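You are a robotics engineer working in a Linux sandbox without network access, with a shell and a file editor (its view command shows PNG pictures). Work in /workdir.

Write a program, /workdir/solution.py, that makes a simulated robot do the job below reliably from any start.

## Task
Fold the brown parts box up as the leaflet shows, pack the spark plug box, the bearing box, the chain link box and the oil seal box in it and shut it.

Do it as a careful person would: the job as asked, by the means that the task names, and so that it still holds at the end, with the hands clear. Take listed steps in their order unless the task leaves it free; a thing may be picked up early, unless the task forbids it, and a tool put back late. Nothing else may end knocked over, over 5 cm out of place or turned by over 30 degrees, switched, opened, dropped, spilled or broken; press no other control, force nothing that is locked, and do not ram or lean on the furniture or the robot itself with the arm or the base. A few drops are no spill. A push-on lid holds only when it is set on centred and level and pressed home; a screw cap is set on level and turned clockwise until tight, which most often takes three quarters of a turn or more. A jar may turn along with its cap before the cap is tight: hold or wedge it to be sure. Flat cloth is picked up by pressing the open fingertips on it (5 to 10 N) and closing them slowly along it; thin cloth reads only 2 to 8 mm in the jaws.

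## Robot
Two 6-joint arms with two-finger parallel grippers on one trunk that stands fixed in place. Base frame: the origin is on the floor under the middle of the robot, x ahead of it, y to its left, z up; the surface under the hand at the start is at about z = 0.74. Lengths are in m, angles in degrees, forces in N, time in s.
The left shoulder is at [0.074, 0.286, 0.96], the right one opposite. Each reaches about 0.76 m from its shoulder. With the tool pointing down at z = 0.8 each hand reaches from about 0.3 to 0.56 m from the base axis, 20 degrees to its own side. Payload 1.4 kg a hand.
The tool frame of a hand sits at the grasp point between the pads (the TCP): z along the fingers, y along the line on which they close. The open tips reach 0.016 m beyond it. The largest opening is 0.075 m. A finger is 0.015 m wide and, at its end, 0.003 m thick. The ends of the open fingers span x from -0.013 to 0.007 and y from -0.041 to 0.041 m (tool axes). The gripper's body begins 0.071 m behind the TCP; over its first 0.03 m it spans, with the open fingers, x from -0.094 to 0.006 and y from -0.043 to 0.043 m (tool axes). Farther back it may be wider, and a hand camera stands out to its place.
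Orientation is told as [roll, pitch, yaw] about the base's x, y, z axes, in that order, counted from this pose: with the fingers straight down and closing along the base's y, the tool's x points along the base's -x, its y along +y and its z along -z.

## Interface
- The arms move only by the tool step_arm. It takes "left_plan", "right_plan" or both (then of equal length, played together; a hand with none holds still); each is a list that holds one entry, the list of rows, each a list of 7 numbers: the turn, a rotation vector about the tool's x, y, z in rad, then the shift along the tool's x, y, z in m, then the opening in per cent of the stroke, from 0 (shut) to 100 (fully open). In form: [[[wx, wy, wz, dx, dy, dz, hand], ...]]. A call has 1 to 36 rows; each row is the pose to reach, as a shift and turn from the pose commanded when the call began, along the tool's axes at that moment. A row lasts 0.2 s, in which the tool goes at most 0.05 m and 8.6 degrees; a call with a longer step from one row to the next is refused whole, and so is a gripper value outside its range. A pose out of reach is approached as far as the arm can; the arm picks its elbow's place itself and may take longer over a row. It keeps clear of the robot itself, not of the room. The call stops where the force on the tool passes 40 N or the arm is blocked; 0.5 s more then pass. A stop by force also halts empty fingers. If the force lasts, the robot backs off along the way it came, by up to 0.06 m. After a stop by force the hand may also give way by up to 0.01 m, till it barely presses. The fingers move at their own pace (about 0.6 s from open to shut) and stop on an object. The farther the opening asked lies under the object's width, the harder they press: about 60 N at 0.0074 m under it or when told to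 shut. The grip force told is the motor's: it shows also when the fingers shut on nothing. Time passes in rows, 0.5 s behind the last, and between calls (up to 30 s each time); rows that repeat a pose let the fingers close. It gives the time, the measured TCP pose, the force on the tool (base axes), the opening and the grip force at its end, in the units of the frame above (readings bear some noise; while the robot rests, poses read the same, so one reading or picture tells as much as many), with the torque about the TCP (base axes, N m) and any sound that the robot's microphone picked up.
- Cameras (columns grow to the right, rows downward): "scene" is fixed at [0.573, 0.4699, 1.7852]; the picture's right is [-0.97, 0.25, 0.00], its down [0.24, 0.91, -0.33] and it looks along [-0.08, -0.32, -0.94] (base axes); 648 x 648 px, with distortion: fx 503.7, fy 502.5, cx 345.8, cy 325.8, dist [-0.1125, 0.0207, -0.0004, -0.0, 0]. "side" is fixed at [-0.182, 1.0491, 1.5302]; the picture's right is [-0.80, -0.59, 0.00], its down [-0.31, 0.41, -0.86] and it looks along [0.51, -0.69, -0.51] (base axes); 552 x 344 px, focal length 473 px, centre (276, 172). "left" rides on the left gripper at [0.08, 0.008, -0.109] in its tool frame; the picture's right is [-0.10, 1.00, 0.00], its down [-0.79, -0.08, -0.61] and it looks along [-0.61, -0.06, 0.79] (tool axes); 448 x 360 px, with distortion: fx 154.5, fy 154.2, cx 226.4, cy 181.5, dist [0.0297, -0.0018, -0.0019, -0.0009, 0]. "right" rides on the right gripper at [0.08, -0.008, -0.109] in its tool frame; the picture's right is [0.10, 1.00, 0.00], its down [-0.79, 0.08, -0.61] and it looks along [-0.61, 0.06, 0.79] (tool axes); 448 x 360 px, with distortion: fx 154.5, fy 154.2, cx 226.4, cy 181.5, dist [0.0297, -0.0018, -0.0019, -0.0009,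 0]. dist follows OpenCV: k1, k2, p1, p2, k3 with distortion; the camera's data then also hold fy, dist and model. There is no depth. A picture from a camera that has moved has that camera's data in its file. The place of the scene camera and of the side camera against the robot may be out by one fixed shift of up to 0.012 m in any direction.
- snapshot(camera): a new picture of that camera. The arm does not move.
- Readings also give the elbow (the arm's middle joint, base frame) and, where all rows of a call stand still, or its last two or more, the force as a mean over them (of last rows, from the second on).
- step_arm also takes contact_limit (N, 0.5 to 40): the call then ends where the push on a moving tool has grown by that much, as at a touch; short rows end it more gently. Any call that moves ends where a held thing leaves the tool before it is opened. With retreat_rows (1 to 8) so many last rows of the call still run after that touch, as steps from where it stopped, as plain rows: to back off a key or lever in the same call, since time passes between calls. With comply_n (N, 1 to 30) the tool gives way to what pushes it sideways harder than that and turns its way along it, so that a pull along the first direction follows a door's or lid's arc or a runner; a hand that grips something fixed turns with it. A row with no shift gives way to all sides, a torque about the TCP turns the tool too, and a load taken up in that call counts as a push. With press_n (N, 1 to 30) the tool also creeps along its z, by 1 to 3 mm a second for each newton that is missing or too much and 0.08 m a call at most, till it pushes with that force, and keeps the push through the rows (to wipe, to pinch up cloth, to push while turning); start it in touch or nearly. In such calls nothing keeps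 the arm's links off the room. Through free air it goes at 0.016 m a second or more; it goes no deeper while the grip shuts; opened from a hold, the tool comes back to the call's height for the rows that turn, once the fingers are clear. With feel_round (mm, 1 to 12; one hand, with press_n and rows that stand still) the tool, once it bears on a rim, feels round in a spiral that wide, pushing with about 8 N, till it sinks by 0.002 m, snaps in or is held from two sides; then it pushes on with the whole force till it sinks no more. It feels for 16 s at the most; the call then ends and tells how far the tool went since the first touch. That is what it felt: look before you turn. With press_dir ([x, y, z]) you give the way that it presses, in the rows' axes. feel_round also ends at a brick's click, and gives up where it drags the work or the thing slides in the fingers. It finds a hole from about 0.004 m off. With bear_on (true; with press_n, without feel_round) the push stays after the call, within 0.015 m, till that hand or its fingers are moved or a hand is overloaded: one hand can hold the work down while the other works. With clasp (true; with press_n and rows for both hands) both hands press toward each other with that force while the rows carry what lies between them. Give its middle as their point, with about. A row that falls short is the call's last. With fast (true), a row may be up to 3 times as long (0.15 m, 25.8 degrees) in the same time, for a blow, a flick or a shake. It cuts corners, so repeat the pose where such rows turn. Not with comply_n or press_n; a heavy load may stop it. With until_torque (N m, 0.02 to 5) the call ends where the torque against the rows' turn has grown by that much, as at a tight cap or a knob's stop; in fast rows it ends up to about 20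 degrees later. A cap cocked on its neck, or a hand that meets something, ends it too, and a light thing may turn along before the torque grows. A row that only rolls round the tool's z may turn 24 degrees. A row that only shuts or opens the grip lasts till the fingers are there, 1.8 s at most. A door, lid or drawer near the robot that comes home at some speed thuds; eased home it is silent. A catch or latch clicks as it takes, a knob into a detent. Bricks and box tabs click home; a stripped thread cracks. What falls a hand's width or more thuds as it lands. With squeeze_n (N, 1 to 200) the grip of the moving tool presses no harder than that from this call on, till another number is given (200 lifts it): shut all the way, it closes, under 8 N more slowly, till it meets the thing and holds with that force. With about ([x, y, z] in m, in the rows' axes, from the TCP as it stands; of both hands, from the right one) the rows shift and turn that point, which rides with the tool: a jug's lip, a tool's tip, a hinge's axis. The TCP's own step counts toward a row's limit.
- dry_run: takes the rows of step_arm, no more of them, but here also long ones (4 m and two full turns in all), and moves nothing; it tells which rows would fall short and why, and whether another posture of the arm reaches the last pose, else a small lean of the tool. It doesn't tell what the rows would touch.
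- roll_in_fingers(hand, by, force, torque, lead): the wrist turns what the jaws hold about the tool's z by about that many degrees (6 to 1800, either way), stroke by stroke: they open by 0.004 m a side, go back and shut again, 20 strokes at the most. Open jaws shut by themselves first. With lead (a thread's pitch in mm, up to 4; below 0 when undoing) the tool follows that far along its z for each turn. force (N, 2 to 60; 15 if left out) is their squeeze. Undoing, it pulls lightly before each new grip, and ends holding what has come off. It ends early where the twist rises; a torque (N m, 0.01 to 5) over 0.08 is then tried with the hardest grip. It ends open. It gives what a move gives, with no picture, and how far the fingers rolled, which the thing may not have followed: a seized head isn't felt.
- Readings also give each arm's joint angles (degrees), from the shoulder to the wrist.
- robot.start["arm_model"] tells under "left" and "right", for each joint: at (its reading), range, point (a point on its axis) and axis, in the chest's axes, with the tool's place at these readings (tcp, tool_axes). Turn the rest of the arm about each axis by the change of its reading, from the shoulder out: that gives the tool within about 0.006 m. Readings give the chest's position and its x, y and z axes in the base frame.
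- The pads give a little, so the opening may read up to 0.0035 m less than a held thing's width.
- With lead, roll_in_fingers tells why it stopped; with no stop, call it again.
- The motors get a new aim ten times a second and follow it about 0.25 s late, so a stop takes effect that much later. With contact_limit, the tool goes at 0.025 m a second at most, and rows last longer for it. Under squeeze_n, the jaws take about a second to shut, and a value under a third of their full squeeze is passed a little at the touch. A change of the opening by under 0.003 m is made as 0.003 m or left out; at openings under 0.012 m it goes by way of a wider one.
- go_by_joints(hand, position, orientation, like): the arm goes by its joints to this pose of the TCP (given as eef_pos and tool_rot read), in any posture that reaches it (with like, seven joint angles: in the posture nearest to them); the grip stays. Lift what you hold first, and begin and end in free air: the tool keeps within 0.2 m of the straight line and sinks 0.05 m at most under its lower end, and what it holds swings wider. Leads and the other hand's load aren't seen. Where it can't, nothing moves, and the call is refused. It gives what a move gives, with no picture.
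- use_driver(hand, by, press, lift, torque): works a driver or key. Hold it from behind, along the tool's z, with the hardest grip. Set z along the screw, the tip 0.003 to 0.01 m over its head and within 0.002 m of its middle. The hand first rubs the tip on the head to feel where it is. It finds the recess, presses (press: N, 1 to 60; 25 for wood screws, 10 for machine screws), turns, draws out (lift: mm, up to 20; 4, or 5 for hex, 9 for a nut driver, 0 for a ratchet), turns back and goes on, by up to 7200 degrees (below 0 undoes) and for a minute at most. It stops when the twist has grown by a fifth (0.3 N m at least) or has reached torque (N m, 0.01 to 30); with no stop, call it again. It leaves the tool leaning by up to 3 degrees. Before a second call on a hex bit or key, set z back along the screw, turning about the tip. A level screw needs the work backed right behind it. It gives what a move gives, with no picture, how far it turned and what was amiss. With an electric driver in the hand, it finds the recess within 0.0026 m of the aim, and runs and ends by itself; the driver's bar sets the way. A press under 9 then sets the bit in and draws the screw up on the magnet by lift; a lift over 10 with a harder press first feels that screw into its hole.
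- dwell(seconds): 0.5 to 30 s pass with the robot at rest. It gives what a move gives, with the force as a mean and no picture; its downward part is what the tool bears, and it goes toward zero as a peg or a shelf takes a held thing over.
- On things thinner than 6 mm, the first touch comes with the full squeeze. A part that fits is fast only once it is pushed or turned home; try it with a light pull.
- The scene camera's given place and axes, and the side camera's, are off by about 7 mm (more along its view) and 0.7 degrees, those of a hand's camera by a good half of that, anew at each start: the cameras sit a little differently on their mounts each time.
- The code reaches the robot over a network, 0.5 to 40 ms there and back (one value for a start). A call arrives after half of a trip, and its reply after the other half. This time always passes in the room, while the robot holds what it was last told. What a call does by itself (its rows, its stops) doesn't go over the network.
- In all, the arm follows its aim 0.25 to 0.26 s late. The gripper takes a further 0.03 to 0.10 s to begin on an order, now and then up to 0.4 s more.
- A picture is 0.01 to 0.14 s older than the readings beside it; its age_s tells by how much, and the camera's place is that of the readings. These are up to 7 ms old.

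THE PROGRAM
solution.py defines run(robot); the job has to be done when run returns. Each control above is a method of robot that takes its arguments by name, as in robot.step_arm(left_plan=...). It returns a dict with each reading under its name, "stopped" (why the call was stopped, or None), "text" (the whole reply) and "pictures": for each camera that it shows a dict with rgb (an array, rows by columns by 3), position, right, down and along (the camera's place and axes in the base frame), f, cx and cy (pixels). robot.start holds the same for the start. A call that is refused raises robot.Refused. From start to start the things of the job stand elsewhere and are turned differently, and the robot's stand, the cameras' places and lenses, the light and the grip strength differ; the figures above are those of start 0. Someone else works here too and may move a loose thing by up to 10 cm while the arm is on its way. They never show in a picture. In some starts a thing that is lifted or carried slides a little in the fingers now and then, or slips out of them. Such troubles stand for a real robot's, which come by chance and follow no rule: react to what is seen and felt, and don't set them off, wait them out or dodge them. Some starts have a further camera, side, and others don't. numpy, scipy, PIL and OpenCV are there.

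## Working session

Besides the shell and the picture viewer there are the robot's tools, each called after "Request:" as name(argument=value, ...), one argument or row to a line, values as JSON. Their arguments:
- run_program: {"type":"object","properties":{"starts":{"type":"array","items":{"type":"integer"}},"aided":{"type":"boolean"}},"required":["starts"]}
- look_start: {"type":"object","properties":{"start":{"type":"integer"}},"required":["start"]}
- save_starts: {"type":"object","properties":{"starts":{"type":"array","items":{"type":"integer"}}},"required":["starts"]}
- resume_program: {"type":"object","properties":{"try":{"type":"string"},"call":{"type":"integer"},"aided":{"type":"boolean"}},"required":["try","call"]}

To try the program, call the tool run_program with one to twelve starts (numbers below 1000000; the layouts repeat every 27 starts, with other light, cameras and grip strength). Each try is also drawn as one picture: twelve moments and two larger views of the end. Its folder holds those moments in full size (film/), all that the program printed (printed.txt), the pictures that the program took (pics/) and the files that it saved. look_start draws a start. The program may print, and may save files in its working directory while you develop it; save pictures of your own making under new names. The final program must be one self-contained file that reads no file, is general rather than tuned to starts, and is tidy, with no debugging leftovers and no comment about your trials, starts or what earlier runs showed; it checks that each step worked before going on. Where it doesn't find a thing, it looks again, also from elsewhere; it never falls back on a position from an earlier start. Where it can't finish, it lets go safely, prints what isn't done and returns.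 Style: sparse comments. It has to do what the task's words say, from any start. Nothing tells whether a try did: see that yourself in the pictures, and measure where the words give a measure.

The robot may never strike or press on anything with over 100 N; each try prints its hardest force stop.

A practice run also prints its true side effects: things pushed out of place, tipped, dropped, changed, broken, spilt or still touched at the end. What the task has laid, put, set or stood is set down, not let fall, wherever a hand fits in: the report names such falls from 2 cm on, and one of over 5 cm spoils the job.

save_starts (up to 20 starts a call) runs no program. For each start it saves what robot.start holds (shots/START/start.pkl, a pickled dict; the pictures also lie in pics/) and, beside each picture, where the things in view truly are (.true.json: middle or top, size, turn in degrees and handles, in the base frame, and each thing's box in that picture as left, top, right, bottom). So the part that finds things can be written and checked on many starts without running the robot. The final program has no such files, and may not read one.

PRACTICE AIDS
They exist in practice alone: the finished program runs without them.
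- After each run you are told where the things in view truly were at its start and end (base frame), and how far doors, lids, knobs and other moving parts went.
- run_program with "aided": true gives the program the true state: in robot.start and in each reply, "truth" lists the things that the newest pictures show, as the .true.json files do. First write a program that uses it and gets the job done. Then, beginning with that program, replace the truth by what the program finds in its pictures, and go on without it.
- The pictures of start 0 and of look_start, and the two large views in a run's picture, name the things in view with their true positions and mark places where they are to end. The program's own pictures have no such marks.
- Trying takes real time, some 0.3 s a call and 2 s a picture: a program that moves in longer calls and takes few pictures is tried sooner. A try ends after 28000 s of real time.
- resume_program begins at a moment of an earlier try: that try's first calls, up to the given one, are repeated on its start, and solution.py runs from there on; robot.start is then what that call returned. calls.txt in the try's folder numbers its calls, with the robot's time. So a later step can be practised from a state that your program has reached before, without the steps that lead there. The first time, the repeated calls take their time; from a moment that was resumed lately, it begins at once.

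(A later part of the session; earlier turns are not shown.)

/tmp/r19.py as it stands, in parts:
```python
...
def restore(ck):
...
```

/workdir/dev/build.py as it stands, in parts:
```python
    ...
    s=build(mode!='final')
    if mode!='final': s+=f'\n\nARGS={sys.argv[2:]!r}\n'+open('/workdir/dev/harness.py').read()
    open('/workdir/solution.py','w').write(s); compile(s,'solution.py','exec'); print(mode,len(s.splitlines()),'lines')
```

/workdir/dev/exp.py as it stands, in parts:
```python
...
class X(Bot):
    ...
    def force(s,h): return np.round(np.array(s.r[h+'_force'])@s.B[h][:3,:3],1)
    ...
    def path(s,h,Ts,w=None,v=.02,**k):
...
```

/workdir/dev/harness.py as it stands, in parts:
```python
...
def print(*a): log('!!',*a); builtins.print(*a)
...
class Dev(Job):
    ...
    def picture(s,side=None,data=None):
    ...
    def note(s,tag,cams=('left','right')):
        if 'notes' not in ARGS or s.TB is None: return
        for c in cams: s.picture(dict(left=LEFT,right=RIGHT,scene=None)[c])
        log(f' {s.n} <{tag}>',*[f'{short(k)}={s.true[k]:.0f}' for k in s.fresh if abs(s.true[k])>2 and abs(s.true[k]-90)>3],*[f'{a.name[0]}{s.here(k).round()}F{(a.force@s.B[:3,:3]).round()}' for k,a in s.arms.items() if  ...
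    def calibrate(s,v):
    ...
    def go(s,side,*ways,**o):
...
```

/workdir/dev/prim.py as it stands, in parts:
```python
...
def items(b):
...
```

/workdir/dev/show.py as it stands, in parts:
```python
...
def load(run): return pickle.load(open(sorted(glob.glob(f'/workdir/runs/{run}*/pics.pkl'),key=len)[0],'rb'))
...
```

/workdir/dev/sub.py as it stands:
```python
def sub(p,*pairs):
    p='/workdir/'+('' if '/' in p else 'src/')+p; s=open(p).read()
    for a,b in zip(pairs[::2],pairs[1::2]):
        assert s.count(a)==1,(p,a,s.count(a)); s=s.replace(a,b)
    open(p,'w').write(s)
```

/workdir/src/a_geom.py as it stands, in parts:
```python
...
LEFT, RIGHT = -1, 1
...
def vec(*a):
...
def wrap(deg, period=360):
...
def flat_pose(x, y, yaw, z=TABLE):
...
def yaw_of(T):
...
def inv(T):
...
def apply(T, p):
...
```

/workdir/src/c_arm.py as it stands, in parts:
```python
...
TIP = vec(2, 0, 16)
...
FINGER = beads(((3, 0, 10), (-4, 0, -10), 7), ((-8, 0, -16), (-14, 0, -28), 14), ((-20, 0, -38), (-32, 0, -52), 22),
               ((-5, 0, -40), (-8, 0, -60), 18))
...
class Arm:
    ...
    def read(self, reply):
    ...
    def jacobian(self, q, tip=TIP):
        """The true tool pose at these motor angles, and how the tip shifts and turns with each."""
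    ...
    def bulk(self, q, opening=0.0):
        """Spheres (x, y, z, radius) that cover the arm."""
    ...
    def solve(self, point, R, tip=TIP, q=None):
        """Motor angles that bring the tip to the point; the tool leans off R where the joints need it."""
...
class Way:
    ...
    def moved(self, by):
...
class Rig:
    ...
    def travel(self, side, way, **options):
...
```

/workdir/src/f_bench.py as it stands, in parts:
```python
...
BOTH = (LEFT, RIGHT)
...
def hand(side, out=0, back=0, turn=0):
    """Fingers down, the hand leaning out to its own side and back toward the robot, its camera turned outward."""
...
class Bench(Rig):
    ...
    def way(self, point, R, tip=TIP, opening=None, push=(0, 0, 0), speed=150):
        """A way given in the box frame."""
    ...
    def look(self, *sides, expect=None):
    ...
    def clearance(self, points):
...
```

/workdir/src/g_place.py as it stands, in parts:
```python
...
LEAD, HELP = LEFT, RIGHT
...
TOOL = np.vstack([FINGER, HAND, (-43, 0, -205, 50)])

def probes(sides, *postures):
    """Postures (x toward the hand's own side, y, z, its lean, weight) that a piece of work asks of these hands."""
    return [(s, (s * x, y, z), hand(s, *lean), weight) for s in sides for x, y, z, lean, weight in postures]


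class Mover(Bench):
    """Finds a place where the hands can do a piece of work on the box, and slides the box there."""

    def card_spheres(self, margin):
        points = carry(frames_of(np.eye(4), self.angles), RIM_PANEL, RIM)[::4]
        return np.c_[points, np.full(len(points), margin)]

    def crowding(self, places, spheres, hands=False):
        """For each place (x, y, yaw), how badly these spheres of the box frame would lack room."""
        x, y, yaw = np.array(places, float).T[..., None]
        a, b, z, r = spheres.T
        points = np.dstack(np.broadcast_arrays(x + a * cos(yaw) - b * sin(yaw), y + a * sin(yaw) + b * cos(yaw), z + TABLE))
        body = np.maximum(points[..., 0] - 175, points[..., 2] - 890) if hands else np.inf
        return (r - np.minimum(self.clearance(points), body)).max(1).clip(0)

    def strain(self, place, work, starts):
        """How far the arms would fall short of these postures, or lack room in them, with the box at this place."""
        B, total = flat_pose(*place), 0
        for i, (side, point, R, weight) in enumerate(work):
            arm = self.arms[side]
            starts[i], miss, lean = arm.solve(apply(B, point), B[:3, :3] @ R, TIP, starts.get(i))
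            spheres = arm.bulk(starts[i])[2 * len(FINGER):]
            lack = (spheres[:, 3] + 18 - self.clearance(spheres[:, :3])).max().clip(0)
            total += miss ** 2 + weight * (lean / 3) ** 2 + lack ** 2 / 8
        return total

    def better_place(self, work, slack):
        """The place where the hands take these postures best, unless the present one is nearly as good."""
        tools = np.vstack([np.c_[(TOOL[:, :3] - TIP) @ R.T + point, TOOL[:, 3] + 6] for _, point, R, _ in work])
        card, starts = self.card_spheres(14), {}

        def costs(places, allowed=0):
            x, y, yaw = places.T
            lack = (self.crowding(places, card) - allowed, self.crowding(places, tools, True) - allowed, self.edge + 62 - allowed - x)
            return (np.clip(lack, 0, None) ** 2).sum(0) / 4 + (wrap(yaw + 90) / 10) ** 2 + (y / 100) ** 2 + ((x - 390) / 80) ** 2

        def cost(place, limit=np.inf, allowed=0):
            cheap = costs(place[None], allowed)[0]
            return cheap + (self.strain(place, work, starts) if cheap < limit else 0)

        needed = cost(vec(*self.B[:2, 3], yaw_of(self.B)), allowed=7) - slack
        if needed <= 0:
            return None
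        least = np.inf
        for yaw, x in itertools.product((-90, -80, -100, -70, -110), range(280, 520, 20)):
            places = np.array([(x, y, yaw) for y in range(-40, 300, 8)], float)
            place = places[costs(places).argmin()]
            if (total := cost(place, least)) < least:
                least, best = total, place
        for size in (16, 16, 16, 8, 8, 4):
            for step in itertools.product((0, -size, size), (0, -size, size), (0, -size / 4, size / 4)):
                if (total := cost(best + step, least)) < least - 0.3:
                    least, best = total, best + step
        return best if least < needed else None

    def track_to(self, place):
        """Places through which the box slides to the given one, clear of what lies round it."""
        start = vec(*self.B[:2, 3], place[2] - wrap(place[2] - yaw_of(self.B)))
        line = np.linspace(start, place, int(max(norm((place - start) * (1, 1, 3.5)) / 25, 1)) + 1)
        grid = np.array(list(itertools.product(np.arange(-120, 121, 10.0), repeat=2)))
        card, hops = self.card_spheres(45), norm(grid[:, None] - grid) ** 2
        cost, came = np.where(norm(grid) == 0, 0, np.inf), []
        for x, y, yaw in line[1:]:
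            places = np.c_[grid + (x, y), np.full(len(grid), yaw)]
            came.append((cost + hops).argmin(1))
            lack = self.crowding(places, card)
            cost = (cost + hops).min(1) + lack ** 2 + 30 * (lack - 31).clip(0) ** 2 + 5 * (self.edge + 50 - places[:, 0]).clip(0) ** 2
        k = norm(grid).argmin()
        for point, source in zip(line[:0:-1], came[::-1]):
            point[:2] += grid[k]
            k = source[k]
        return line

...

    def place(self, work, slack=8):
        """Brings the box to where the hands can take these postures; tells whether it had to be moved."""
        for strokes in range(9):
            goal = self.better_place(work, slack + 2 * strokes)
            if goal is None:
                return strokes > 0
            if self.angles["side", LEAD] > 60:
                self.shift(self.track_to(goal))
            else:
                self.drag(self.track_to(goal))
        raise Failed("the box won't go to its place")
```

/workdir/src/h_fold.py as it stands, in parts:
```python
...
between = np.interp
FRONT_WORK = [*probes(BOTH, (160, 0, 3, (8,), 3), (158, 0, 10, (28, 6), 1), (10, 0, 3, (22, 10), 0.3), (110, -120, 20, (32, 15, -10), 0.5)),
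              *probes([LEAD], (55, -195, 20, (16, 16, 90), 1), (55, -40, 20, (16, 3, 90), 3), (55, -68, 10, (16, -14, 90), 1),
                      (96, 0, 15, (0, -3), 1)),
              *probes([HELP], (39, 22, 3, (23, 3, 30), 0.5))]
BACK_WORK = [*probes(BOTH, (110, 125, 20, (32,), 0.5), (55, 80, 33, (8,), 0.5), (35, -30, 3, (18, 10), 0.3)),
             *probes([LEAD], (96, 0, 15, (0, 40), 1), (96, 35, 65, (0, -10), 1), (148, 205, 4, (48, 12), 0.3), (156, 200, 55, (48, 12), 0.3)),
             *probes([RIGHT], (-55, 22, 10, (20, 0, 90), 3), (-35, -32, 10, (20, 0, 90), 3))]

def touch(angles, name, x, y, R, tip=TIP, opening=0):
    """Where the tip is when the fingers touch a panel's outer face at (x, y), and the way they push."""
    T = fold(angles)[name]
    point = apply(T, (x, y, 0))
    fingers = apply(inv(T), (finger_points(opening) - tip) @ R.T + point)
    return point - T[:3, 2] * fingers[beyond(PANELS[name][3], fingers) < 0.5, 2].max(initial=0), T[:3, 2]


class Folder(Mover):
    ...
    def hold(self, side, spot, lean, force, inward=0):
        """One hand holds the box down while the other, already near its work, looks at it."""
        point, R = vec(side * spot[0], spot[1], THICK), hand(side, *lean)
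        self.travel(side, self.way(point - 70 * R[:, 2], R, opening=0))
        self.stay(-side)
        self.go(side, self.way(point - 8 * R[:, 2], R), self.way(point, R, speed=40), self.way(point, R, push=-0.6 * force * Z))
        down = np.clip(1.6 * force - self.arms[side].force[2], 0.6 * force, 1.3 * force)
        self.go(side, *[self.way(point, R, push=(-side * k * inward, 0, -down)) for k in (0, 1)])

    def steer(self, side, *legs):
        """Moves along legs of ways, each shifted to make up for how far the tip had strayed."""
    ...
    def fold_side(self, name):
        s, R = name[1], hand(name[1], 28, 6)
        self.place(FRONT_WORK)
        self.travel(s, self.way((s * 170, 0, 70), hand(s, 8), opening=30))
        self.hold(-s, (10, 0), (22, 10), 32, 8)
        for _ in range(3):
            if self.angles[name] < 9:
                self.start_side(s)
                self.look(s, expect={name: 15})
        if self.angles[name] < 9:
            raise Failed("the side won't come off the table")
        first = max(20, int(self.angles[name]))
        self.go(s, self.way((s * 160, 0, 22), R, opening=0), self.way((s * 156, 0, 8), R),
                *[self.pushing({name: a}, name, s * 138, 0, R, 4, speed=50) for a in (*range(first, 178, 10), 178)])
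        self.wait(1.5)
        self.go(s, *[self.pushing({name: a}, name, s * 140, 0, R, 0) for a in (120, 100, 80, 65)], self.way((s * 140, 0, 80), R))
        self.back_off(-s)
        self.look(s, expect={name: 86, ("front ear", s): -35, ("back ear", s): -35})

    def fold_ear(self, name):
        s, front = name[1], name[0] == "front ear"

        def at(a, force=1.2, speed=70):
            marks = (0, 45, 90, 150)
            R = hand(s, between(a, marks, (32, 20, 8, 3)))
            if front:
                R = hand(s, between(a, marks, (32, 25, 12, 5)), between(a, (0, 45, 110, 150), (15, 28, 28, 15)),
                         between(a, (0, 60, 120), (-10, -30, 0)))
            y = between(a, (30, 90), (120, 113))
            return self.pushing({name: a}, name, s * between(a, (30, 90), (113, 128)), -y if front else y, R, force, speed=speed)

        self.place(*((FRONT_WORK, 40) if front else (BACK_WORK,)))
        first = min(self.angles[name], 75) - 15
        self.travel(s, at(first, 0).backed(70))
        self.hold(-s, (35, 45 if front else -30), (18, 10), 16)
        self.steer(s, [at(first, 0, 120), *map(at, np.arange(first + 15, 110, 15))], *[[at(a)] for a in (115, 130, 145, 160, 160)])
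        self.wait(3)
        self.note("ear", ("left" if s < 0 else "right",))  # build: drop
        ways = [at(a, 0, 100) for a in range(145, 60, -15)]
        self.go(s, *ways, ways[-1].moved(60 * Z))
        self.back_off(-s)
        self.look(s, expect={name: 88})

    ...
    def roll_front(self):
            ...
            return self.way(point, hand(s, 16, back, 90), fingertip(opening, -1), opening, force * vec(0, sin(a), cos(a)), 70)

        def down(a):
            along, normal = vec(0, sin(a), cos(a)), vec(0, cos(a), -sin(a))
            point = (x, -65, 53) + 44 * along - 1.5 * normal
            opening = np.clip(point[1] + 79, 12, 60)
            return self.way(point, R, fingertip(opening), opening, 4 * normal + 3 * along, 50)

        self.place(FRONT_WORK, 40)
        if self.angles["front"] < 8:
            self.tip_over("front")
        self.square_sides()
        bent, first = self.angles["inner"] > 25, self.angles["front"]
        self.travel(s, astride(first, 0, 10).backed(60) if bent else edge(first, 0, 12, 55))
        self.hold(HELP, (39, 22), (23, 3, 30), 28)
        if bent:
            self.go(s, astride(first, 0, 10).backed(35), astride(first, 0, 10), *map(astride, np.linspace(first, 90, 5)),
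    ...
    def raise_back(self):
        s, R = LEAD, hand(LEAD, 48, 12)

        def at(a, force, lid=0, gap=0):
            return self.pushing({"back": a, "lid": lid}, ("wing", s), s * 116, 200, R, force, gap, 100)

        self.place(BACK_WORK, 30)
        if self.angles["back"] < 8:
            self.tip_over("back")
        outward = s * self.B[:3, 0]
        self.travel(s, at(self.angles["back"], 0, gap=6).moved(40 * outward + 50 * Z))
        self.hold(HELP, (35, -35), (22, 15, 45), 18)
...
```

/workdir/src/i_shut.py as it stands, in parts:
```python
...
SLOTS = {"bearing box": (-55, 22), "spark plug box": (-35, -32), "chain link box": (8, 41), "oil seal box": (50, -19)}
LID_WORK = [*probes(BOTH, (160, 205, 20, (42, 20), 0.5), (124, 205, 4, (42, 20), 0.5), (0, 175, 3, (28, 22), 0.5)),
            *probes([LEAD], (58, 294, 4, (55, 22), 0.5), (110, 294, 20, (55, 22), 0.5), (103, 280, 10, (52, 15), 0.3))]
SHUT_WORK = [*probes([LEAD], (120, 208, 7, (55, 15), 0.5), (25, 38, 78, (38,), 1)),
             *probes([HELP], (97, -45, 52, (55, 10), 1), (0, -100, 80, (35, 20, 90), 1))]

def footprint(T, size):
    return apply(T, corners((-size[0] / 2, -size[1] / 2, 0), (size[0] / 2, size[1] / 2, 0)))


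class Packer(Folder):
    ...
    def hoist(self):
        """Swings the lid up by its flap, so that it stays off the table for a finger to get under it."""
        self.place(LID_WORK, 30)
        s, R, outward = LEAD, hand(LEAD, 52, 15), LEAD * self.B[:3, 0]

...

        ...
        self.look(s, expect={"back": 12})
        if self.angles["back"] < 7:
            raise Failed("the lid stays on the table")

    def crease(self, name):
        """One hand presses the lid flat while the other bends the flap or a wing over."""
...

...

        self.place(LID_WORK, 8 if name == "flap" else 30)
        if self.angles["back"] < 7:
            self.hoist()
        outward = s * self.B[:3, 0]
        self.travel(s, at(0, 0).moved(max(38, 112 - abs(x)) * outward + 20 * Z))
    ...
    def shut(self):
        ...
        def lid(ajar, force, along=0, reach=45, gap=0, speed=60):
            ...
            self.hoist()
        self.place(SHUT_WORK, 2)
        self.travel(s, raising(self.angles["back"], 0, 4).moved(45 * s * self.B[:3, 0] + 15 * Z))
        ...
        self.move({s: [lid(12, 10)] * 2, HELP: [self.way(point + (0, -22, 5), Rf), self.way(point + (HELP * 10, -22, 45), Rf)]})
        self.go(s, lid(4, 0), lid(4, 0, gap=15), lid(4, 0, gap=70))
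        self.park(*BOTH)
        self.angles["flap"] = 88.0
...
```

```bash
cd /workdir; PYTHONPATH=dev python - <<'E'
from sub import sub
s=open('/workdir/src/g_place.py').read()
a=s.index('def probes('); b=s.index('class Mover')
s=s[:a]+'''def probes(sides, *postures):
    """Postures (x toward the hand's own side, y, z, its lean, how much the lean matters) of these hands in the box frame."""
    return [(s, (s * x, y, z), hand(s, *lean), weight) for s in sides for x, y, z, lean, weight in postures]


WORK = {
    "side": [*probes(BOTH, (160, 0, 3, (8,), 3), (158, 0, 10, (28, 6), 1)),
             *probes([HELP], (60, 0, 3, (32, 10), 1)), *probes([LEAD], (10, 0, 3, (22, 10), 1))],
    "front ear": probes(BOTH, (110, -120, 20, (32, 15, -10), 0.5), (35, 45, 3, (18, 10), 1)),
    "front": [*probes([LEAD], (55, -195, 20, (16, 16, 90), 1), (55, -40, 20, (16, 3, 90), 3), (55, -68, 10, (16, -14, 90), 1),
                      (96, 0, 15, (0, -3), 1)),
              *probes([HELP], (39, 22, 3, (23, 3, 30), 3), (122, 0, 35, (28, 6), 1))],
    "back ear": probes(BOTH, (110, 125, 20, (32,), 0.5), (55, 80, 33, (8,), 1), (35, -30, 3, (18, 10), 1)),
    "back": [*probes([LEAD], (96, 0, 15, (0, 40), 1), (96, 35, 65, (0, -10), 1), (148, 205, 4, (48, 12), 0.3), (156, 200, 55, (48, 12), 0.3)),
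             *probes([HELP], (35, -35, 3, (22, 15, 45), 1))],
    "pack": probes([RIGHT], (-55, 22, 10, (20, 0, 90), 3), (-35, -32, 10, (20, 0, 90), 3)),
    "hoist": probes([LEAD], (103, 280, 10, (52, 15), 0.5)),
    "flap": [*probes([LEAD], (58, 294, 4, (55, 22), 0.5), (110, 294, 20, (55, 22), 0.5)), *probes([HELP], (0, 175, 3, (28, 22), 0.5))],
    "wing": probes(BOTH, (160, 205, 20, (42, 20), 0.5), (124, 205, 4, (42, 20), 0.5), (0, 175, 3, (28, 22), 0.5)),
    "shut": [*probes([LEAD], (120, 208, 7, (55, 15), 0.5), (25, 38, 78, (38,), 1)),
             *probes([HELP], (97, -45, 52, (55, 10), 1), (0, -100, 80, (35, 20, 90), 1))],
}


'''+s[b:]
a=s.index('    def strain(self'); b=s.index('    def track_to(self')
s=s[:a]+'''    def strain(self, place, work, starts):
        """How far the arms would fall short of a work's postures, or lack room in them, with the box at this place."""
        B, total = flat_pose(*place), 0
        for i, (side, point, R, weight) in enumerate(WORK[work]):
            arm = self.arms[side]
            starts[work, i], miss, lean = arm.solve(apply(B, point), B[:3, :3] @ R, TIP, starts.get((work, i), self.parked(side)[1]))
            spheres = arm.bulk(starts[work, i])[2 * len(FINGER):]
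            lack = (spheres[:, 3] + 18 - self.clearance(spheres[:, :3])).max().clip(0)
            total += miss ** 2 + weight * (lean / 3) ** 2 + lack ** 2 / 8
        return total

    def better_place(self, works, slack):
        """The best place for the first work, with some regard to the later ones, unless the present one is nearly as good."""
        shares, card, starts = {**dict.fromkeys(works, 0.15), works[0]: 1}, self.card_spheres(14), {}
        tools = {work: np.vstack([np.c_[(TOOL[:, :3] - TIP) @ R.T + point, TOOL[:, 3] + 6] for _, point, R, _ in WORK[work]]) for work in works}

        def costs(places, allowed=0):
            x, y, yaw = places.T
            lacks = [(1, self.crowding(places, card)), (1, self.edge + 62 - x)]
            lacks += [(share, self.crowding(places, tools[work], True)) for work, share in shares.items()]
            oddness = (wrap(yaw + 90) / 10) ** 2 + (y / 100) ** 2 + ((x - 390) / 80) ** 2
            return oddness + sum(share * (lack - allowed).clip(0) ** 2 / 4 for share, lack in lacks)

        def cost(place, limit=np.inf, allowed=0):
            total = costs(place[None], allowed)[0]
            for work, share in shares.items():
                total += share * self.strain(place, work, starts) if total < limit else 0
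            return total

        needed, least = cost(vec(*self.B[:2, 3], yaw_of(self.B)), allowed=7) - slack, np.inf
        if needed <= 0:
            return None
        starts.clear()
        for yaw, x in itertools.product((-90, -80, -100, -70, -110), range(280, 520, 20)):
            places = np.array([(x, y, yaw) for y in range(-40, 300, 8)], float)
            place = places[costs(places).argmin()]
            if (total := cost(place, least)) < least:
                least, best = total, place
        for size in (16, 16, 16, 8, 8, 4):
            for step in itertools.product((0, -size, size), (0, -size, size), (0, -size / 4, size / 4)):
                if (total := cost(best + step, least)) < least - 0.3:
                    least, best = total, best + step
        return best if least < needed else None

'''+s[b:]
open('/workdir/src/g_place.py','w').write(s)
sub('g_place.py','starts.get((work, i), self.parked(side)[1])','starts.get((work, i))',
'''    def place(self, work, slack=8):
        """Brings the box to where the hands can take these postures; tells whether it had to be moved."""
        for strokes in range(9):
            goal = self.better_place(work, slack + 2 * strokes)
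            if goal is None:
                return strokes > 0
''','''    def place(self, *works, slack=10):
        for strokes in range(9):
            goal = self.better_place(works, slack + 2 * strokes)
            if goal is None:
                return
''')
s=open('/workdir/src/h_fold.py').read()
a=s.index('FRONT_WORK = ['); b=s.index('\n\ndef touch(')
s=s[:a]+s[b:]
open('/workdir/src/h_fold.py','w').write(s)
sub('h_fold.py','''        self.place(FRONT_WORK)
        self.travel(s, self.way((s * 170, 0, 70), hand(s, 8), opening=30))
        self.hold(-s, (10, 0), (22, 10), 32, 8)
''','''        self.place("side", "front ear", "front")
        self.travel(s, self.way((s * 170, 0, 70), hand(s, 8), opening=30))
        self.hold(-s, *(((60, 0), (32, 10)) if self.angles["side", -s] < 30 else ((10, 0), (22, 10))), 32, 8)
''','''        self.place(*((FRONT_WORK, 40) if front else (BACK_WORK,)))
''','''        self.place(*(("front ear", "front") if front else ("back ear", "back", "pack")))
''','self.place(FRONT_WORK, 40)','self.place("front")','self.place(BACK_WORK, 30)','self.place("back", "pack")',
'''        self.go(side, self.way(point - 8 * R[:, 2], R), self.way(point, R, speed=40), self.way(point, R, push=-0.6 * force * Z))
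''','''        self.go(side, self.way(point + 10 * Z, R), self.way(point, R, speed=40), self.way(point, R, push=-0.6 * force * Z))
''','''for k in (0, 1)])
''','''for k in (0, 1)])
        self.look(-side)
''')
s=open('/workdir/src/i_shut.py').read()
a=s.index('LID_WORK = ['); b=s.index('\n\ndef footprint(')
s=s[:a]+s[b:]
open('/workdir/src/i_shut.py','w').write(s)
sub('i_shut.py','self.place(BACK_WORK, 30)','self.place("pack")','''        self.place(LID_WORK, 30)
        s, R, outward''','''        self.place("hoist", "wing")
        s, R, outward''','''        self.place(LID_WORK, 8 if name == "flap" else 30)
        if self.angles["back"] < 7:
            self.hoist()
''','''        if self.angles["back"] < 7:
            self.hoist()
        self.place(*(("flap",) if name == "flap" else ()), "wing", "hoist")
''','self.place(SHUT_WORK, 2)','self.place("shut", slack=4)')
sub('j_run.py','self.place(FRONT_WORK)','self.place("side", "front ear", "front", slack=6)')
E
OMP_NUM_THREADS=1 timeout 580 python dev/dry.py 0 5 10 26 1 6 7 21 23 24 2 3 
```

```text
0 prepare(460,32,-90) fold_ea(380,0,-80) crease(316,0,-72) shut(360,0,-82) 31s
5 prepare(460,224,-98) fold_ea(448,164,-89) fold_ea(360,152,-81) lean13@R:fold_ear raise_b(388,156,-67) pack(320,144,-90) crease(296,120,-84) crease(300,136,-76) shut(360,152,-76) 94s
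10 prepare(460,112,-90) fold_ea(376,56,-80) crease(340,16,-82) crease(320,40,-76) shut(360,40,-80) 34s
26 prepare(452,180,-89) roll_fr(452,184,-104) fold_ea(360,172,-90) pack(340,80,-90) crease(368,88,-80) crease(340,144,-80) near0@R:crease shut(360,112,-84) 79s
1 prepare(460,64,-90) fold_ea(380,-20,-73) near3@L:raise_back crease(272,0,-72) shut(352,0,-74) 34s
6 prepare(460,96,-90) fold_ea(356,48,-98) crease(280,64,-96) shut(364,64,-74) 31s
7 prepare(460,136,-94) fold_ea(368,96,-90) crease(340,96,-84) 32s
21 prepare(460,152,-96) fold_ea(368,112,-95) raise_b(380,128,-77) pack(364,112,-90) crease(360,108,-100) lean23@L:crease lean22@L:hoist shut(376,120,-82) 50s
23 prepare(464,72,-90) fold_ea(380,-16,-70) raise_b(388,0,-65) crease(344,-44,-94) lean16@L:crease crease(320,-24,-64) near-0@L:hoist 46s
24 prepare(452,192,-94) roll_fr(440,188,-108) fold_ea(360,136,-90) crease(320,104,-84) shut(368,120,-86) 52s
2 prepare(460,128,-96) fold_ea(368,96,-90) crease(360,56,-82) 43s
3 prepare(460,80,-88) fold_ea(376,48,-76) raise_b(384,64,-72) crease(280,48,-72) shut(356,80,-76) 33s
```

```bash
cd /workdir; cat > /tmp/sj.py <<'E'
import sys; sys.path[:0]=['/tmp']
from r19 import *
from show import load
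import glob
def stream(run):
    f=open(f'/workdir/runs/{run}/joints.pkl','rb')
    while True:
        try: yield pickle.load(f)
        except EOFError: return
def tips(run,a,b):
    j=restore(run+'/'+max(glob.glob(f'/workdir/runs/{run}/ck_*.pkl'),key=lambda c:int(c.split('_')[-1][:-4])).split('/')[-1][:-4])
    P=[r for r in load(run) if 'fitB' in r]
    for n,st,fn,d in stream(run):
        if a<=n<=b:
            B=[r for r in P if r['n']<n][-1]['fitB']; o=f'{n}'
            for k,(q,goal,aim,drag,push,force,*_) in d.items():
                A=j.arms[k]; t=lambda q: apply(inv(B)@A.jacobian(q)[0],TIP).round().astype(int)
                o+=f" {'LR'[k>0]} {t(goal)}>{t(q)} F{(force@B[:3,:3]).round().astype(int)}"
            print(o)
if __name__=='__main__':
    tips(sys.argv[1],int(sys.argv[2]),int(sys.argv[3]))
E
for x in "10 419 422" "21 445 448" "2 464 467" "6 471 474" "23 416 419"; do set -- $x; echo == $1; python /tmp/sj.py 072_start$1 $2 $3; done
```

```text
== 10
419 L [-25  37  79]>[-25  34  76] F[-1  7  4] R [  0 -49  96]>[  2 -52  92] F[ 2 -9  0]
420 L [-25  33  71]>[-27  30  64] F[-1 -1  9] R [  0 -56  65]>[  4 -59  61] F[ 1 -1  2]
421 L [-25  31  65]>[-27  29  58] F[-2  2 12]
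422 L [-25  31  65]>[-30  31  55] F[1 4 2] R [ 16 -82 104]>[ 12 -81 106] F[-1 -1 -3]
== 21
445 L [-25  37  79]>[-25  33  74] F[0 5 5] R [  0 -51  91]>[  3 -52  89] F[ 5 -7 -1]
446 L [-25  33  71]>[-26  29  64] F[ 1  2 10] R [  0 -56  65]>[  6 -59  61] F[ 3 -3  2]
447 L [-25  31  65]>[-26  28  59] F[-1  3 16]
448 L [-25  31  65]>[-29  28  56] F[ 1 -3  4] R [ 18 -82 104]>[ 15 -81 106] F[-1 -1 -4]
== 2
464 L [-25  37  79]>[-25  32  76] F[1 2 5] R [  0 -50  93]>[  1 -51  92] F[ 5 -7  0]
465 L [-25  33  71]>[-26  27  64] F[1 6 7] R [  0 -56  65]>[  4 -57  62] F[-1 -2  0]
466 L [-25  31  65]>[-26  27  58] F[ 0  1 10]
467 L [-25  31  65]>[-27  27  56] F[ 0 -5  3] R [ 17 -82 103]>[ 14 -80 105] F[-1  0 -4]
== 6
471 L [-25  37  79]>[-26  29  72] F[1 0 3] R [  0 -50  94]>[  2 -50  94] F[ 4 -8  1]
472 L [-25  33  71]>[-30  23  59] F[-1  1  8] R [  0 -56  65]>[  3 -52  67] F[ 1 -1  4]
473 L [-25  31  65]>[-30  19  56] F[-5  4 15]
474 L [-25  31  65]>[-30  20  58] F[-4 -7  6] R [ 13 -69 113]>[ 11 -67 114] F[ 0 -2 -4]
== 23
416 L [-25  37  79]>[-26  32  74] F[0 4 4] R [  0 -48  99]>[  1 -56  96] F[  3 -10   1]
417 L [-25  33  71]>[-26  32  67] F[-7  6 15] R [  0 -56  65]>[  0 -66  64] F[ 2 -9 12]
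418 L [-25  31  65]>[-26  31  64] F[-13   4  26]
419 L [-25  31  65]>[-23  28  60] F[2 3 2] R [ 10 -88 109]>[  8 -85 112] F[-1 -1 -3]
```

```bash
cd /workdir; PYTHONPATH=dev python - <<'E'
from sub import sub
sub('i_shut.py','''        self.go(s, lid(4, 0), lid(4, 0, gap=15), lid(4, 0, gap=70))
''','''        self.note("alone")  # build: drop
        self.go(s, lid(4, 0))
        self.note("eased")  # build: drop
        self.go(s, lid(4, 0, gap=15))
        self.note("off")  # build: drop
        self.go(s, lid(4, 0, gap=70))
        self.note("away")  # build: drop
''')
sub('dev/harness.py',"for k in s.fresh if abs(s.true[k])>2 and abs(s.true[k]-90)>3]","for k in s.fresh if abs(s.true[k])>2 and (abs(s.true[k]-90)>3 or k in('back','lid','flap'))],'B',*(apply(inv(s.B),s.TB[:3,3])[:2].round()),round(yaw_of(inv(s.B)@s.TB),1)",
"for c in cams: s.picture(","for c in (*cams,*(('scene',) if 'shut' in s.step else ())): s.picture(")
E
python dev/build.py dev notes once ck=072_start2/ck_438
```

```text
dev 1919 lines
```

Request:
resume_program(
  try="072_start2",
  call=438,
  aided=true,
)

```text
start 2: the program ran to its end; ended at 766 s after 66 calls; force stops 1, the hardest at 40 N; side effects: none; picture: runs/075_start2/film.png
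truly, at the start (base frame, m): brown parts box middle [0.522, 0.152, 0.741], turned 30.0 degrees; spark plug box middle [0.427, -0.219, 0.76], turned -25.0 degrees; brown parts box inside top [0.521, 0.153, 0.743], turned 30.0 degrees; bearing box middle [0.504, -0.255, 0.758], turned -25.0 degrees; chain link box middle [0.477, -0.114, 0.758], turned -25.0 degrees; oil seal box middle [0.554, -0.15, 0.757], turned -25.0 degrees; brown parts box left back ear middle [0.367, 0.174, 0.741], turned to 0.0 degrees (shut 90.0, open 0.0); brown parts box left side middle [0.416, 0.09, 0.741], turned to 0.0 degrees (shut 90.0, open 0.0); order board middle [0.493, -0.185, 0.744], turned -25.0 degrees; brown parts box left lid wing middle [0.329, 0.262, 0.741], turned to 0.0 degrees (shut 90.0, open 0.0); brown parts box left front ear middle [0.465, 0.006, 0.741], turned to -0.0 degrees (shut 90.0, open 0.0); brown parts box back wall middle [0.473, 0.236, 0.741], turned to -0.0 degrees (shut 90.0, open 0.0); brown parts box lid middle [0.426, 0.315, 0.741], turned to 0.0 degrees (shut 90.0, open 0.0); brown parts box front wall middle [0.57, 0.068, 0.741], turned to -0.0 degrees (shut 90.0, open 0.0); brown parts box wall top middle [0.585, 0.043, 0.741], turned to -0.0 degrees (shut 90.0, open 0.0); brown parts box inner wall middle [0.599, 0.018, 0.741], turned to -0.0 degrees (shut 90.0, open 0.0)
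truly, at the end (base frame, m): brown parts box middle [0.376, 0.077, 0.741], turned -90.0 degrees; spark plug box middle [0.344, 0.109, 0.754], turned 0.0 degrees; brown parts box inside top [0.378, 0.077, 0.743], turned -90.0 degrees; bearing box middle [0.398, 0.129, 0.752], turned -1.0 degrees; chain link box middle [0.418, 0.064, 0.752], turned 0.0 degrees; oil seal box middle [0.356, 0.026, 0.751], turned -1.0 degrees; brown parts box left lid wing middle [0.378, 0.167, 0.786], turned to 94.5 degrees (shut 90.0, open 0.0); brown parts box left front ear middle [0.307, 0.143, 0.767], turned to 89.6 degrees (shut 90.0, open 0.0); brown parts box left side middle [0.375, 0.173, 0.767], turned to 90.3 degrees (shut 90.0, open 0.0); brown parts box wall top middle [0.307, 0.076, 0.793], turned to 86.8 degrees (shut 90.0, open 0.0); brown parts box lid flap middle [0.317, 0.076, 0.795], turned to 92.8 degrees (shut 90.0, open 0.0); brown parts box front wall middle [0.304, 0.076, 0.767], turned to 89.4 degrees (shut 90.0, open 0.0); brown parts box inner wall middle [0.311, 0.076, 0.768], turned to 92.4 degrees (shut 90.0, open 0.0); brown parts box lid middle [0.385, 0.077, 0.804], turned to 83.0 degrees (shut 90.0, open 0.0); brown parts box left back ear middle [0.444, 0.145, 0.767], turned to 89.4 degrees (shut 90.0, open 0.0); order board middle [0.495, -0.18, 0.744], turned -25.0 degrees
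truly, parts that move: brown parts box left back ear turns from 90 (shut) to 0 (open) degrees: 0 at the start, -78.9 to 158.5 on the way, 89.4 at the end; brown parts box left side turns from 90 (shut) to 0 (open) degrees: 0 at the start, 0 to 161.5 on the way, 90.3 at the end; brown parts box left lid wing turns from 90 (shut) to 0 (open) degrees: 0 at the start, 0 to 172 on the way, 94.5 at the end; brown parts box left front ear turns from 90 (shut) to 0 (open) degrees: -0 at the start, -78.9 to 153.7 on the way, 89.6 at the end; brown parts box back wall turns from 90 (shut) to 0 (open) degrees: -0 at the start, -3.8 to 90.5 on the way, 86.7 at the end; brown parts box lid turns from 90 (shut) to 0 (open) degrees: 0 at the start, -3.5 to 89.9 on the way, 83 at the end; brown parts box front wall turns from 90 (shut) to 0 (open) degrees: -0 at the start, -0 to 90.5 on the way, 89.4 at the end; brown parts box wall top turns from 90 (shut) to 0 (open) degrees: -0 at the start, -0 to 98 on the way, 86.8 at the end
shut the lid: the lid has sprung up
```

```bash
cd /workdir; dev/lc 075_start2 455 520 200 | sed -E 's/ (Lbe|Rbe|front|inner|Ls|Rs|Lfe|Rfe|top)=[-0-9/]+//g'; grep -h "<" runs/0[56]*/log.txt | grep -E "pressed|away|off|shut" | tail -5
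```

```text
 461 shut box(379,74,-91) err(3,3,0.1) back=91/90 lid=60/61 flap=82/74 Lw=96/94 Rw=100/96
 467 <flap in> Lw=94 lid=64 flap=116 back=90 B -3.0 -3.0 -0.1 l[-26. 32. 76.]F[ 0. -0. 6.] r[ 1. -49. 92.]F[ 5. -7. 1.]
 471 <e20> Lw=94 lid=77 flap=110 back=90 B -3.0 -2.0 0.9 l[-26. 27. 64.]F[1. 4. 7.] r[ 2. -58. 63.]F[ 2. -3. 1.]
 475 <pressed> Lw=94 lid=83 flap=105 back=90 B -2.0 -2.0 0.9 l[-26. 27. 59.]F[-1. 2. 12.] r[ 5. -59. 60.]F[ 0. -4. -0.]
 479 <alone> Lw=94 lid=89 flap=91 back=90 B -3.0 -3.0 0.9 l[-27. 27. 56.]F[1. 6. 1.] r[ 11. -79. 107.]F[-0. -0. -4.]
 483 <eased> Lw=94 lid=90 flap=90 back=89 B -3.0 -3.0 0.9 l[-27. 28. 57.]F[ 0. -1. 2.] r[ 15. -81. 104.]F[-3. 0. -4.]
 487 <off> Lw=94 lid=83 flap=93 back=87 B -3.0 -3.0 0.9 l[-26. 31. 74.]F[-0. 1. -3.] r[ 15. -81. 104.]F[-2. -0. -3.]
 491 <away> Lw=94 lid=83 flap=93 back=87 B -3.0 -3.0 0.9 l[-26. 37. 129.]F[-0. 1. -3.] r[ 15. -81. 104.]F[-2. -0. -3.]
 494 inspect box(376,72,-90) err(5,0,-0.0) back=83 lid=89/83 flap=88/93 Lw=96/94 Rw=100
 500 inspect box(377,72,-90) err(5,1,-0.1) back=86/87 lid=84/83 flap=88/93 Lw=96/94 Rw=100/96
!! shut the lid: the lid has sprung up
 504 <failed> lid=83 Lw=94 flap=93 B -5.0 -1.0 0.1
 370 <pressed> inner=98 Rw=94 top=81 l[ -5. -61.  60.]F[-0. -3.  1.] r[26. 29. 55.]F[ 1.  2. 10.]
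```

View /workdir/runs/075_start2/film.png

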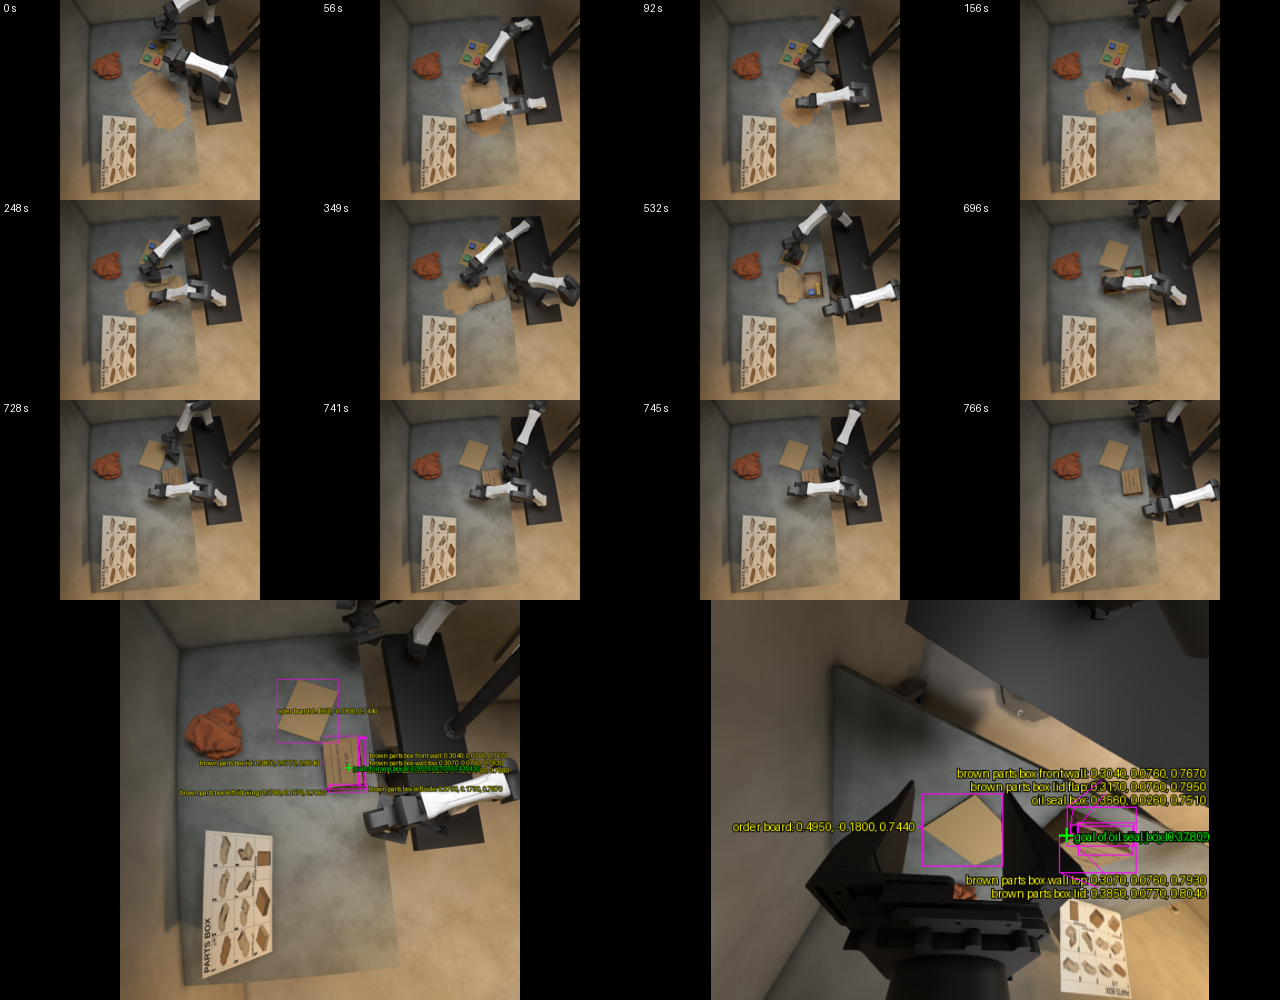

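```bash
cd /workdir; python dev/build.py dev notes once ck=072_start6/ck_438
```

```text
dev 1919 lines
```

Request:
resume_program(
  try="072_start6",
  call=438,
  aided=true,
)

```text
start 6: the program ran to its end; ended at 812 s after 73 calls; force stops 0; side effects: none; picture: runs/076_start6/film.png
truly, at the start (base frame, m): brown parts box middle [0.481, 0.172, 0.741], turned -90.0 degrees; spark plug box middle [0.259, -0.231, 0.76], turned -13.0 degrees; brown parts box inside top [0.482, 0.172, 0.743], turned -90.0 degrees; bearing box middle [0.342, -0.249, 0.758], turned -13.0 degrees; chain link box middle [0.285, -0.118, 0.758], turned -13.0 degrees; oil seal box middle [0.368, -0.136, 0.757], turned -13.0 degrees; order board middle [0.316, -0.184, 0.744], turned -13.0 degrees; brown parts box right front ear middle [0.383, 0.051, 0.741], turned to -0.0 degrees (shut 90.0, open 0.0); brown parts box inner wall middle [0.326, 0.173, 0.741], turned to -0.0 degrees (shut 90.0, open 0.0); brown parts box wall top middle [0.355, 0.173, 0.741], turned to -0.0 degrees (shut 90.0, open 0.0); brown parts box front wall middle [0.383, 0.173, 0.741], turned to -0.0 degrees (shut 90.0, open 0.0); brown parts box right side middle [0.48, 0.05, 0.741], turned to 0.0 degrees (shut 90.0, open 0.0); brown parts box left front ear middle [0.384, 0.295, 0.741], turned to -0.0 degrees (shut 90.0, open 0.0); brown parts box right back ear middle [0.577, 0.05, 0.741], turned to 0.0 degrees (shut 90.0, open 0.0); brown parts box left side middle [0.481, 0.294, 0.741], turned to 0.0 degrees (shut 90.0, open 0.0); brown parts box back wall middle [0.578, 0.172, 0.741], turned to -0.0 degrees (shut 90.0, open 0.0)
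truly, at the end (base frame, m): brown parts box middle [0.395, 0.048, 0.741], turned -89.0 degrees; spark plug box middle [0.363, 0.084, 0.754], turned 0.0 degrees; brown parts box inside top [0.396, 0.048, 0.743], turned -89.0 degrees; bearing box middle [0.414, 0.105, 0.752], turned 4.0 degrees; chain link box middle [0.434, 0.043, 0.752], turned 1.0 degrees; oil seal box middle [0.377, -0.003, 0.751], turned -1.0 degrees; order board middle [0.316, -0.184, 0.744], turned -13.0 degrees; brown parts box left front ear middle [0.326, 0.115, 0.767], turned to 89.6 degrees (shut 90.0, open 0.0); brown parts box left side middle [0.394, 0.145, 0.767], turned to 90.1 degrees (shut 90.0, open 0.0); brown parts box left lid wing middle [0.473, 0.14, 0.847], turned to 93.8 degrees (shut 90.0, open 0.0); brown parts box wall top middle [0.326, 0.048, 0.793], turned to 84.4 degrees (shut 90.0, open 0.0); brown parts box front wall middle [0.323, 0.048, 0.767], turned to 89.5 degrees (shut 90.0, open 0.0); brown parts box inner wall middle [0.33, 0.048, 0.768], turned to 94.7 degrees (shut 90.0, open 0.0); brown parts box left back ear middle [0.463, 0.117, 0.767], turned to 89.0 degrees (shut 90.0, open 0.0); brown parts box lid flap middle [0.47, 0.049, 0.924], turned to 50.4 degrees (shut 90.0, open 0.0); brown parts box right side middle [0.395, -0.048, 0.767], turned to 91.5 degrees (shut 90.0, open 0.0)
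truly, parts that move: brown parts box right front ear turns from 90 (shut) to 0 (open) degrees: -0 at the start, -75.6 to 157 on the way, 89.6 at the end; brown parts box inner wall turns from 90 (shut) to 0 (open) degrees: -0 at the start, -0 to 110 on the way, 94.7 at the end; brown parts box wall top turns from 90 (shut) to 0 (open) degrees: -0 at the start, -0 to 98.2 on the way, 84.4 at the end; brown parts box front wall turns from 90 (shut) to 0 (open) degrees: -0 at the start, -0 to 90.6 on the way, 89.5 at the end; brown parts box right side turns from 90 (shut) to 0 (open) degrees: 0 at the start, 0 to 160.2 on the way, 91.5 at the end; brown parts box left front ear turns from 90 (shut) to 0 (open) degrees: -0 at the start, -78.1 to 152.5 on the way, 89.6 at the end; brown parts box right back ear turns from 90 (shut) to 0 (open) degrees: 0 at the start, -75.6 to 156.8 on the way, 89.9 at the end; brown parts box left side turns from 90 (shut) to 0 (open) degrees: 0 at the start, 0 to 160.9 on the way, 90.1 at the end
shut the lid: the lid has sprung up
```

```bash
cd /workdir; dev/lc 076_start6 460 520 200 | sed -E 's/ (Lbe|Rbe|front|inner|Ls|Rs|Lfe|Rfe|top)=[-0-9/]+//g'; python dev/show.py 076_start6 472 484 r 3
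```

```text
 468 shut box(381,55,-91) err(-6,-7,1.4) back=91/90 lid=59/59 flap=59/58 Lw=96/94 Rw=98/94
 474 <flap in> lid=77 flap=63 Lw=94 back=86 B 5.0 10.0 0.6 l[-27. 29. 72.]F[-1. -6. 3.] r[ 2. -49. 95.]F[ 5. -8. 1.]
 478 <e20> lid=88 flap=33 Lw=94 back=87 B 6.0 14.0 1.6 l[-31. 23. 59.]F[-0. 0. 7.] r[ 3. -53. 66.]F[ 0. -2. 5.]
 482 <pressed> lid=86 flap=28 Lw=94 back=90 B 6.0 14.0 1.6 l[-31. 20. 56.]F[-4. 1. 16.] r[ 2. -47. 68.]F[-0. -1. 4.]
 486 <alone> lid=86 flap=28 Lw=94 back=90 B 6.0 14.0 1.6 l[-30. 20. 58.]F[-4. -8. 6.] r[ 10. -67. 114.]F[-0. -0. -5.]
 490 <eased> lid=86 flap=36 Lw=94 back=90 B 6.0 14.0 1.6 l[-25. 23. 60.]F[-2. -5. 3.] r[ 13. -70. 112.]F[-2. 0. -3.]
 494 <off> lid=75 flap=45 Lw=94 back=86 B 6.0 14.0 1.6 l[-24. 33. 75.]F[-1. -1. -2.] r[ 13. -70. 112.]F[-2. -0. -3.]
 498 <away> lid=66 flap=50 Lw=94 back=84 B 6.0 14.0 1.6 l[-25. 35. 128.]F[ 0. 2. -4.] r[ 13. -70. 112.]F[-1. -0. -3.]
 501 inspect box(388,55,-89) err(-7,-7,0.3) back=6 lid=91 flap=88/50 Lw=96/94 Rw=98
 507 inspect box(388,55,-89) err(-7,-7,0.3) back=20 lid=90/47 flap=88/50 Lw=96/94 Rw=98/94
!! shut the lid: the lid has sprung up
 511 <failed> flap=50 Lw=94 B 7.0 7.0 -0.3
3
```

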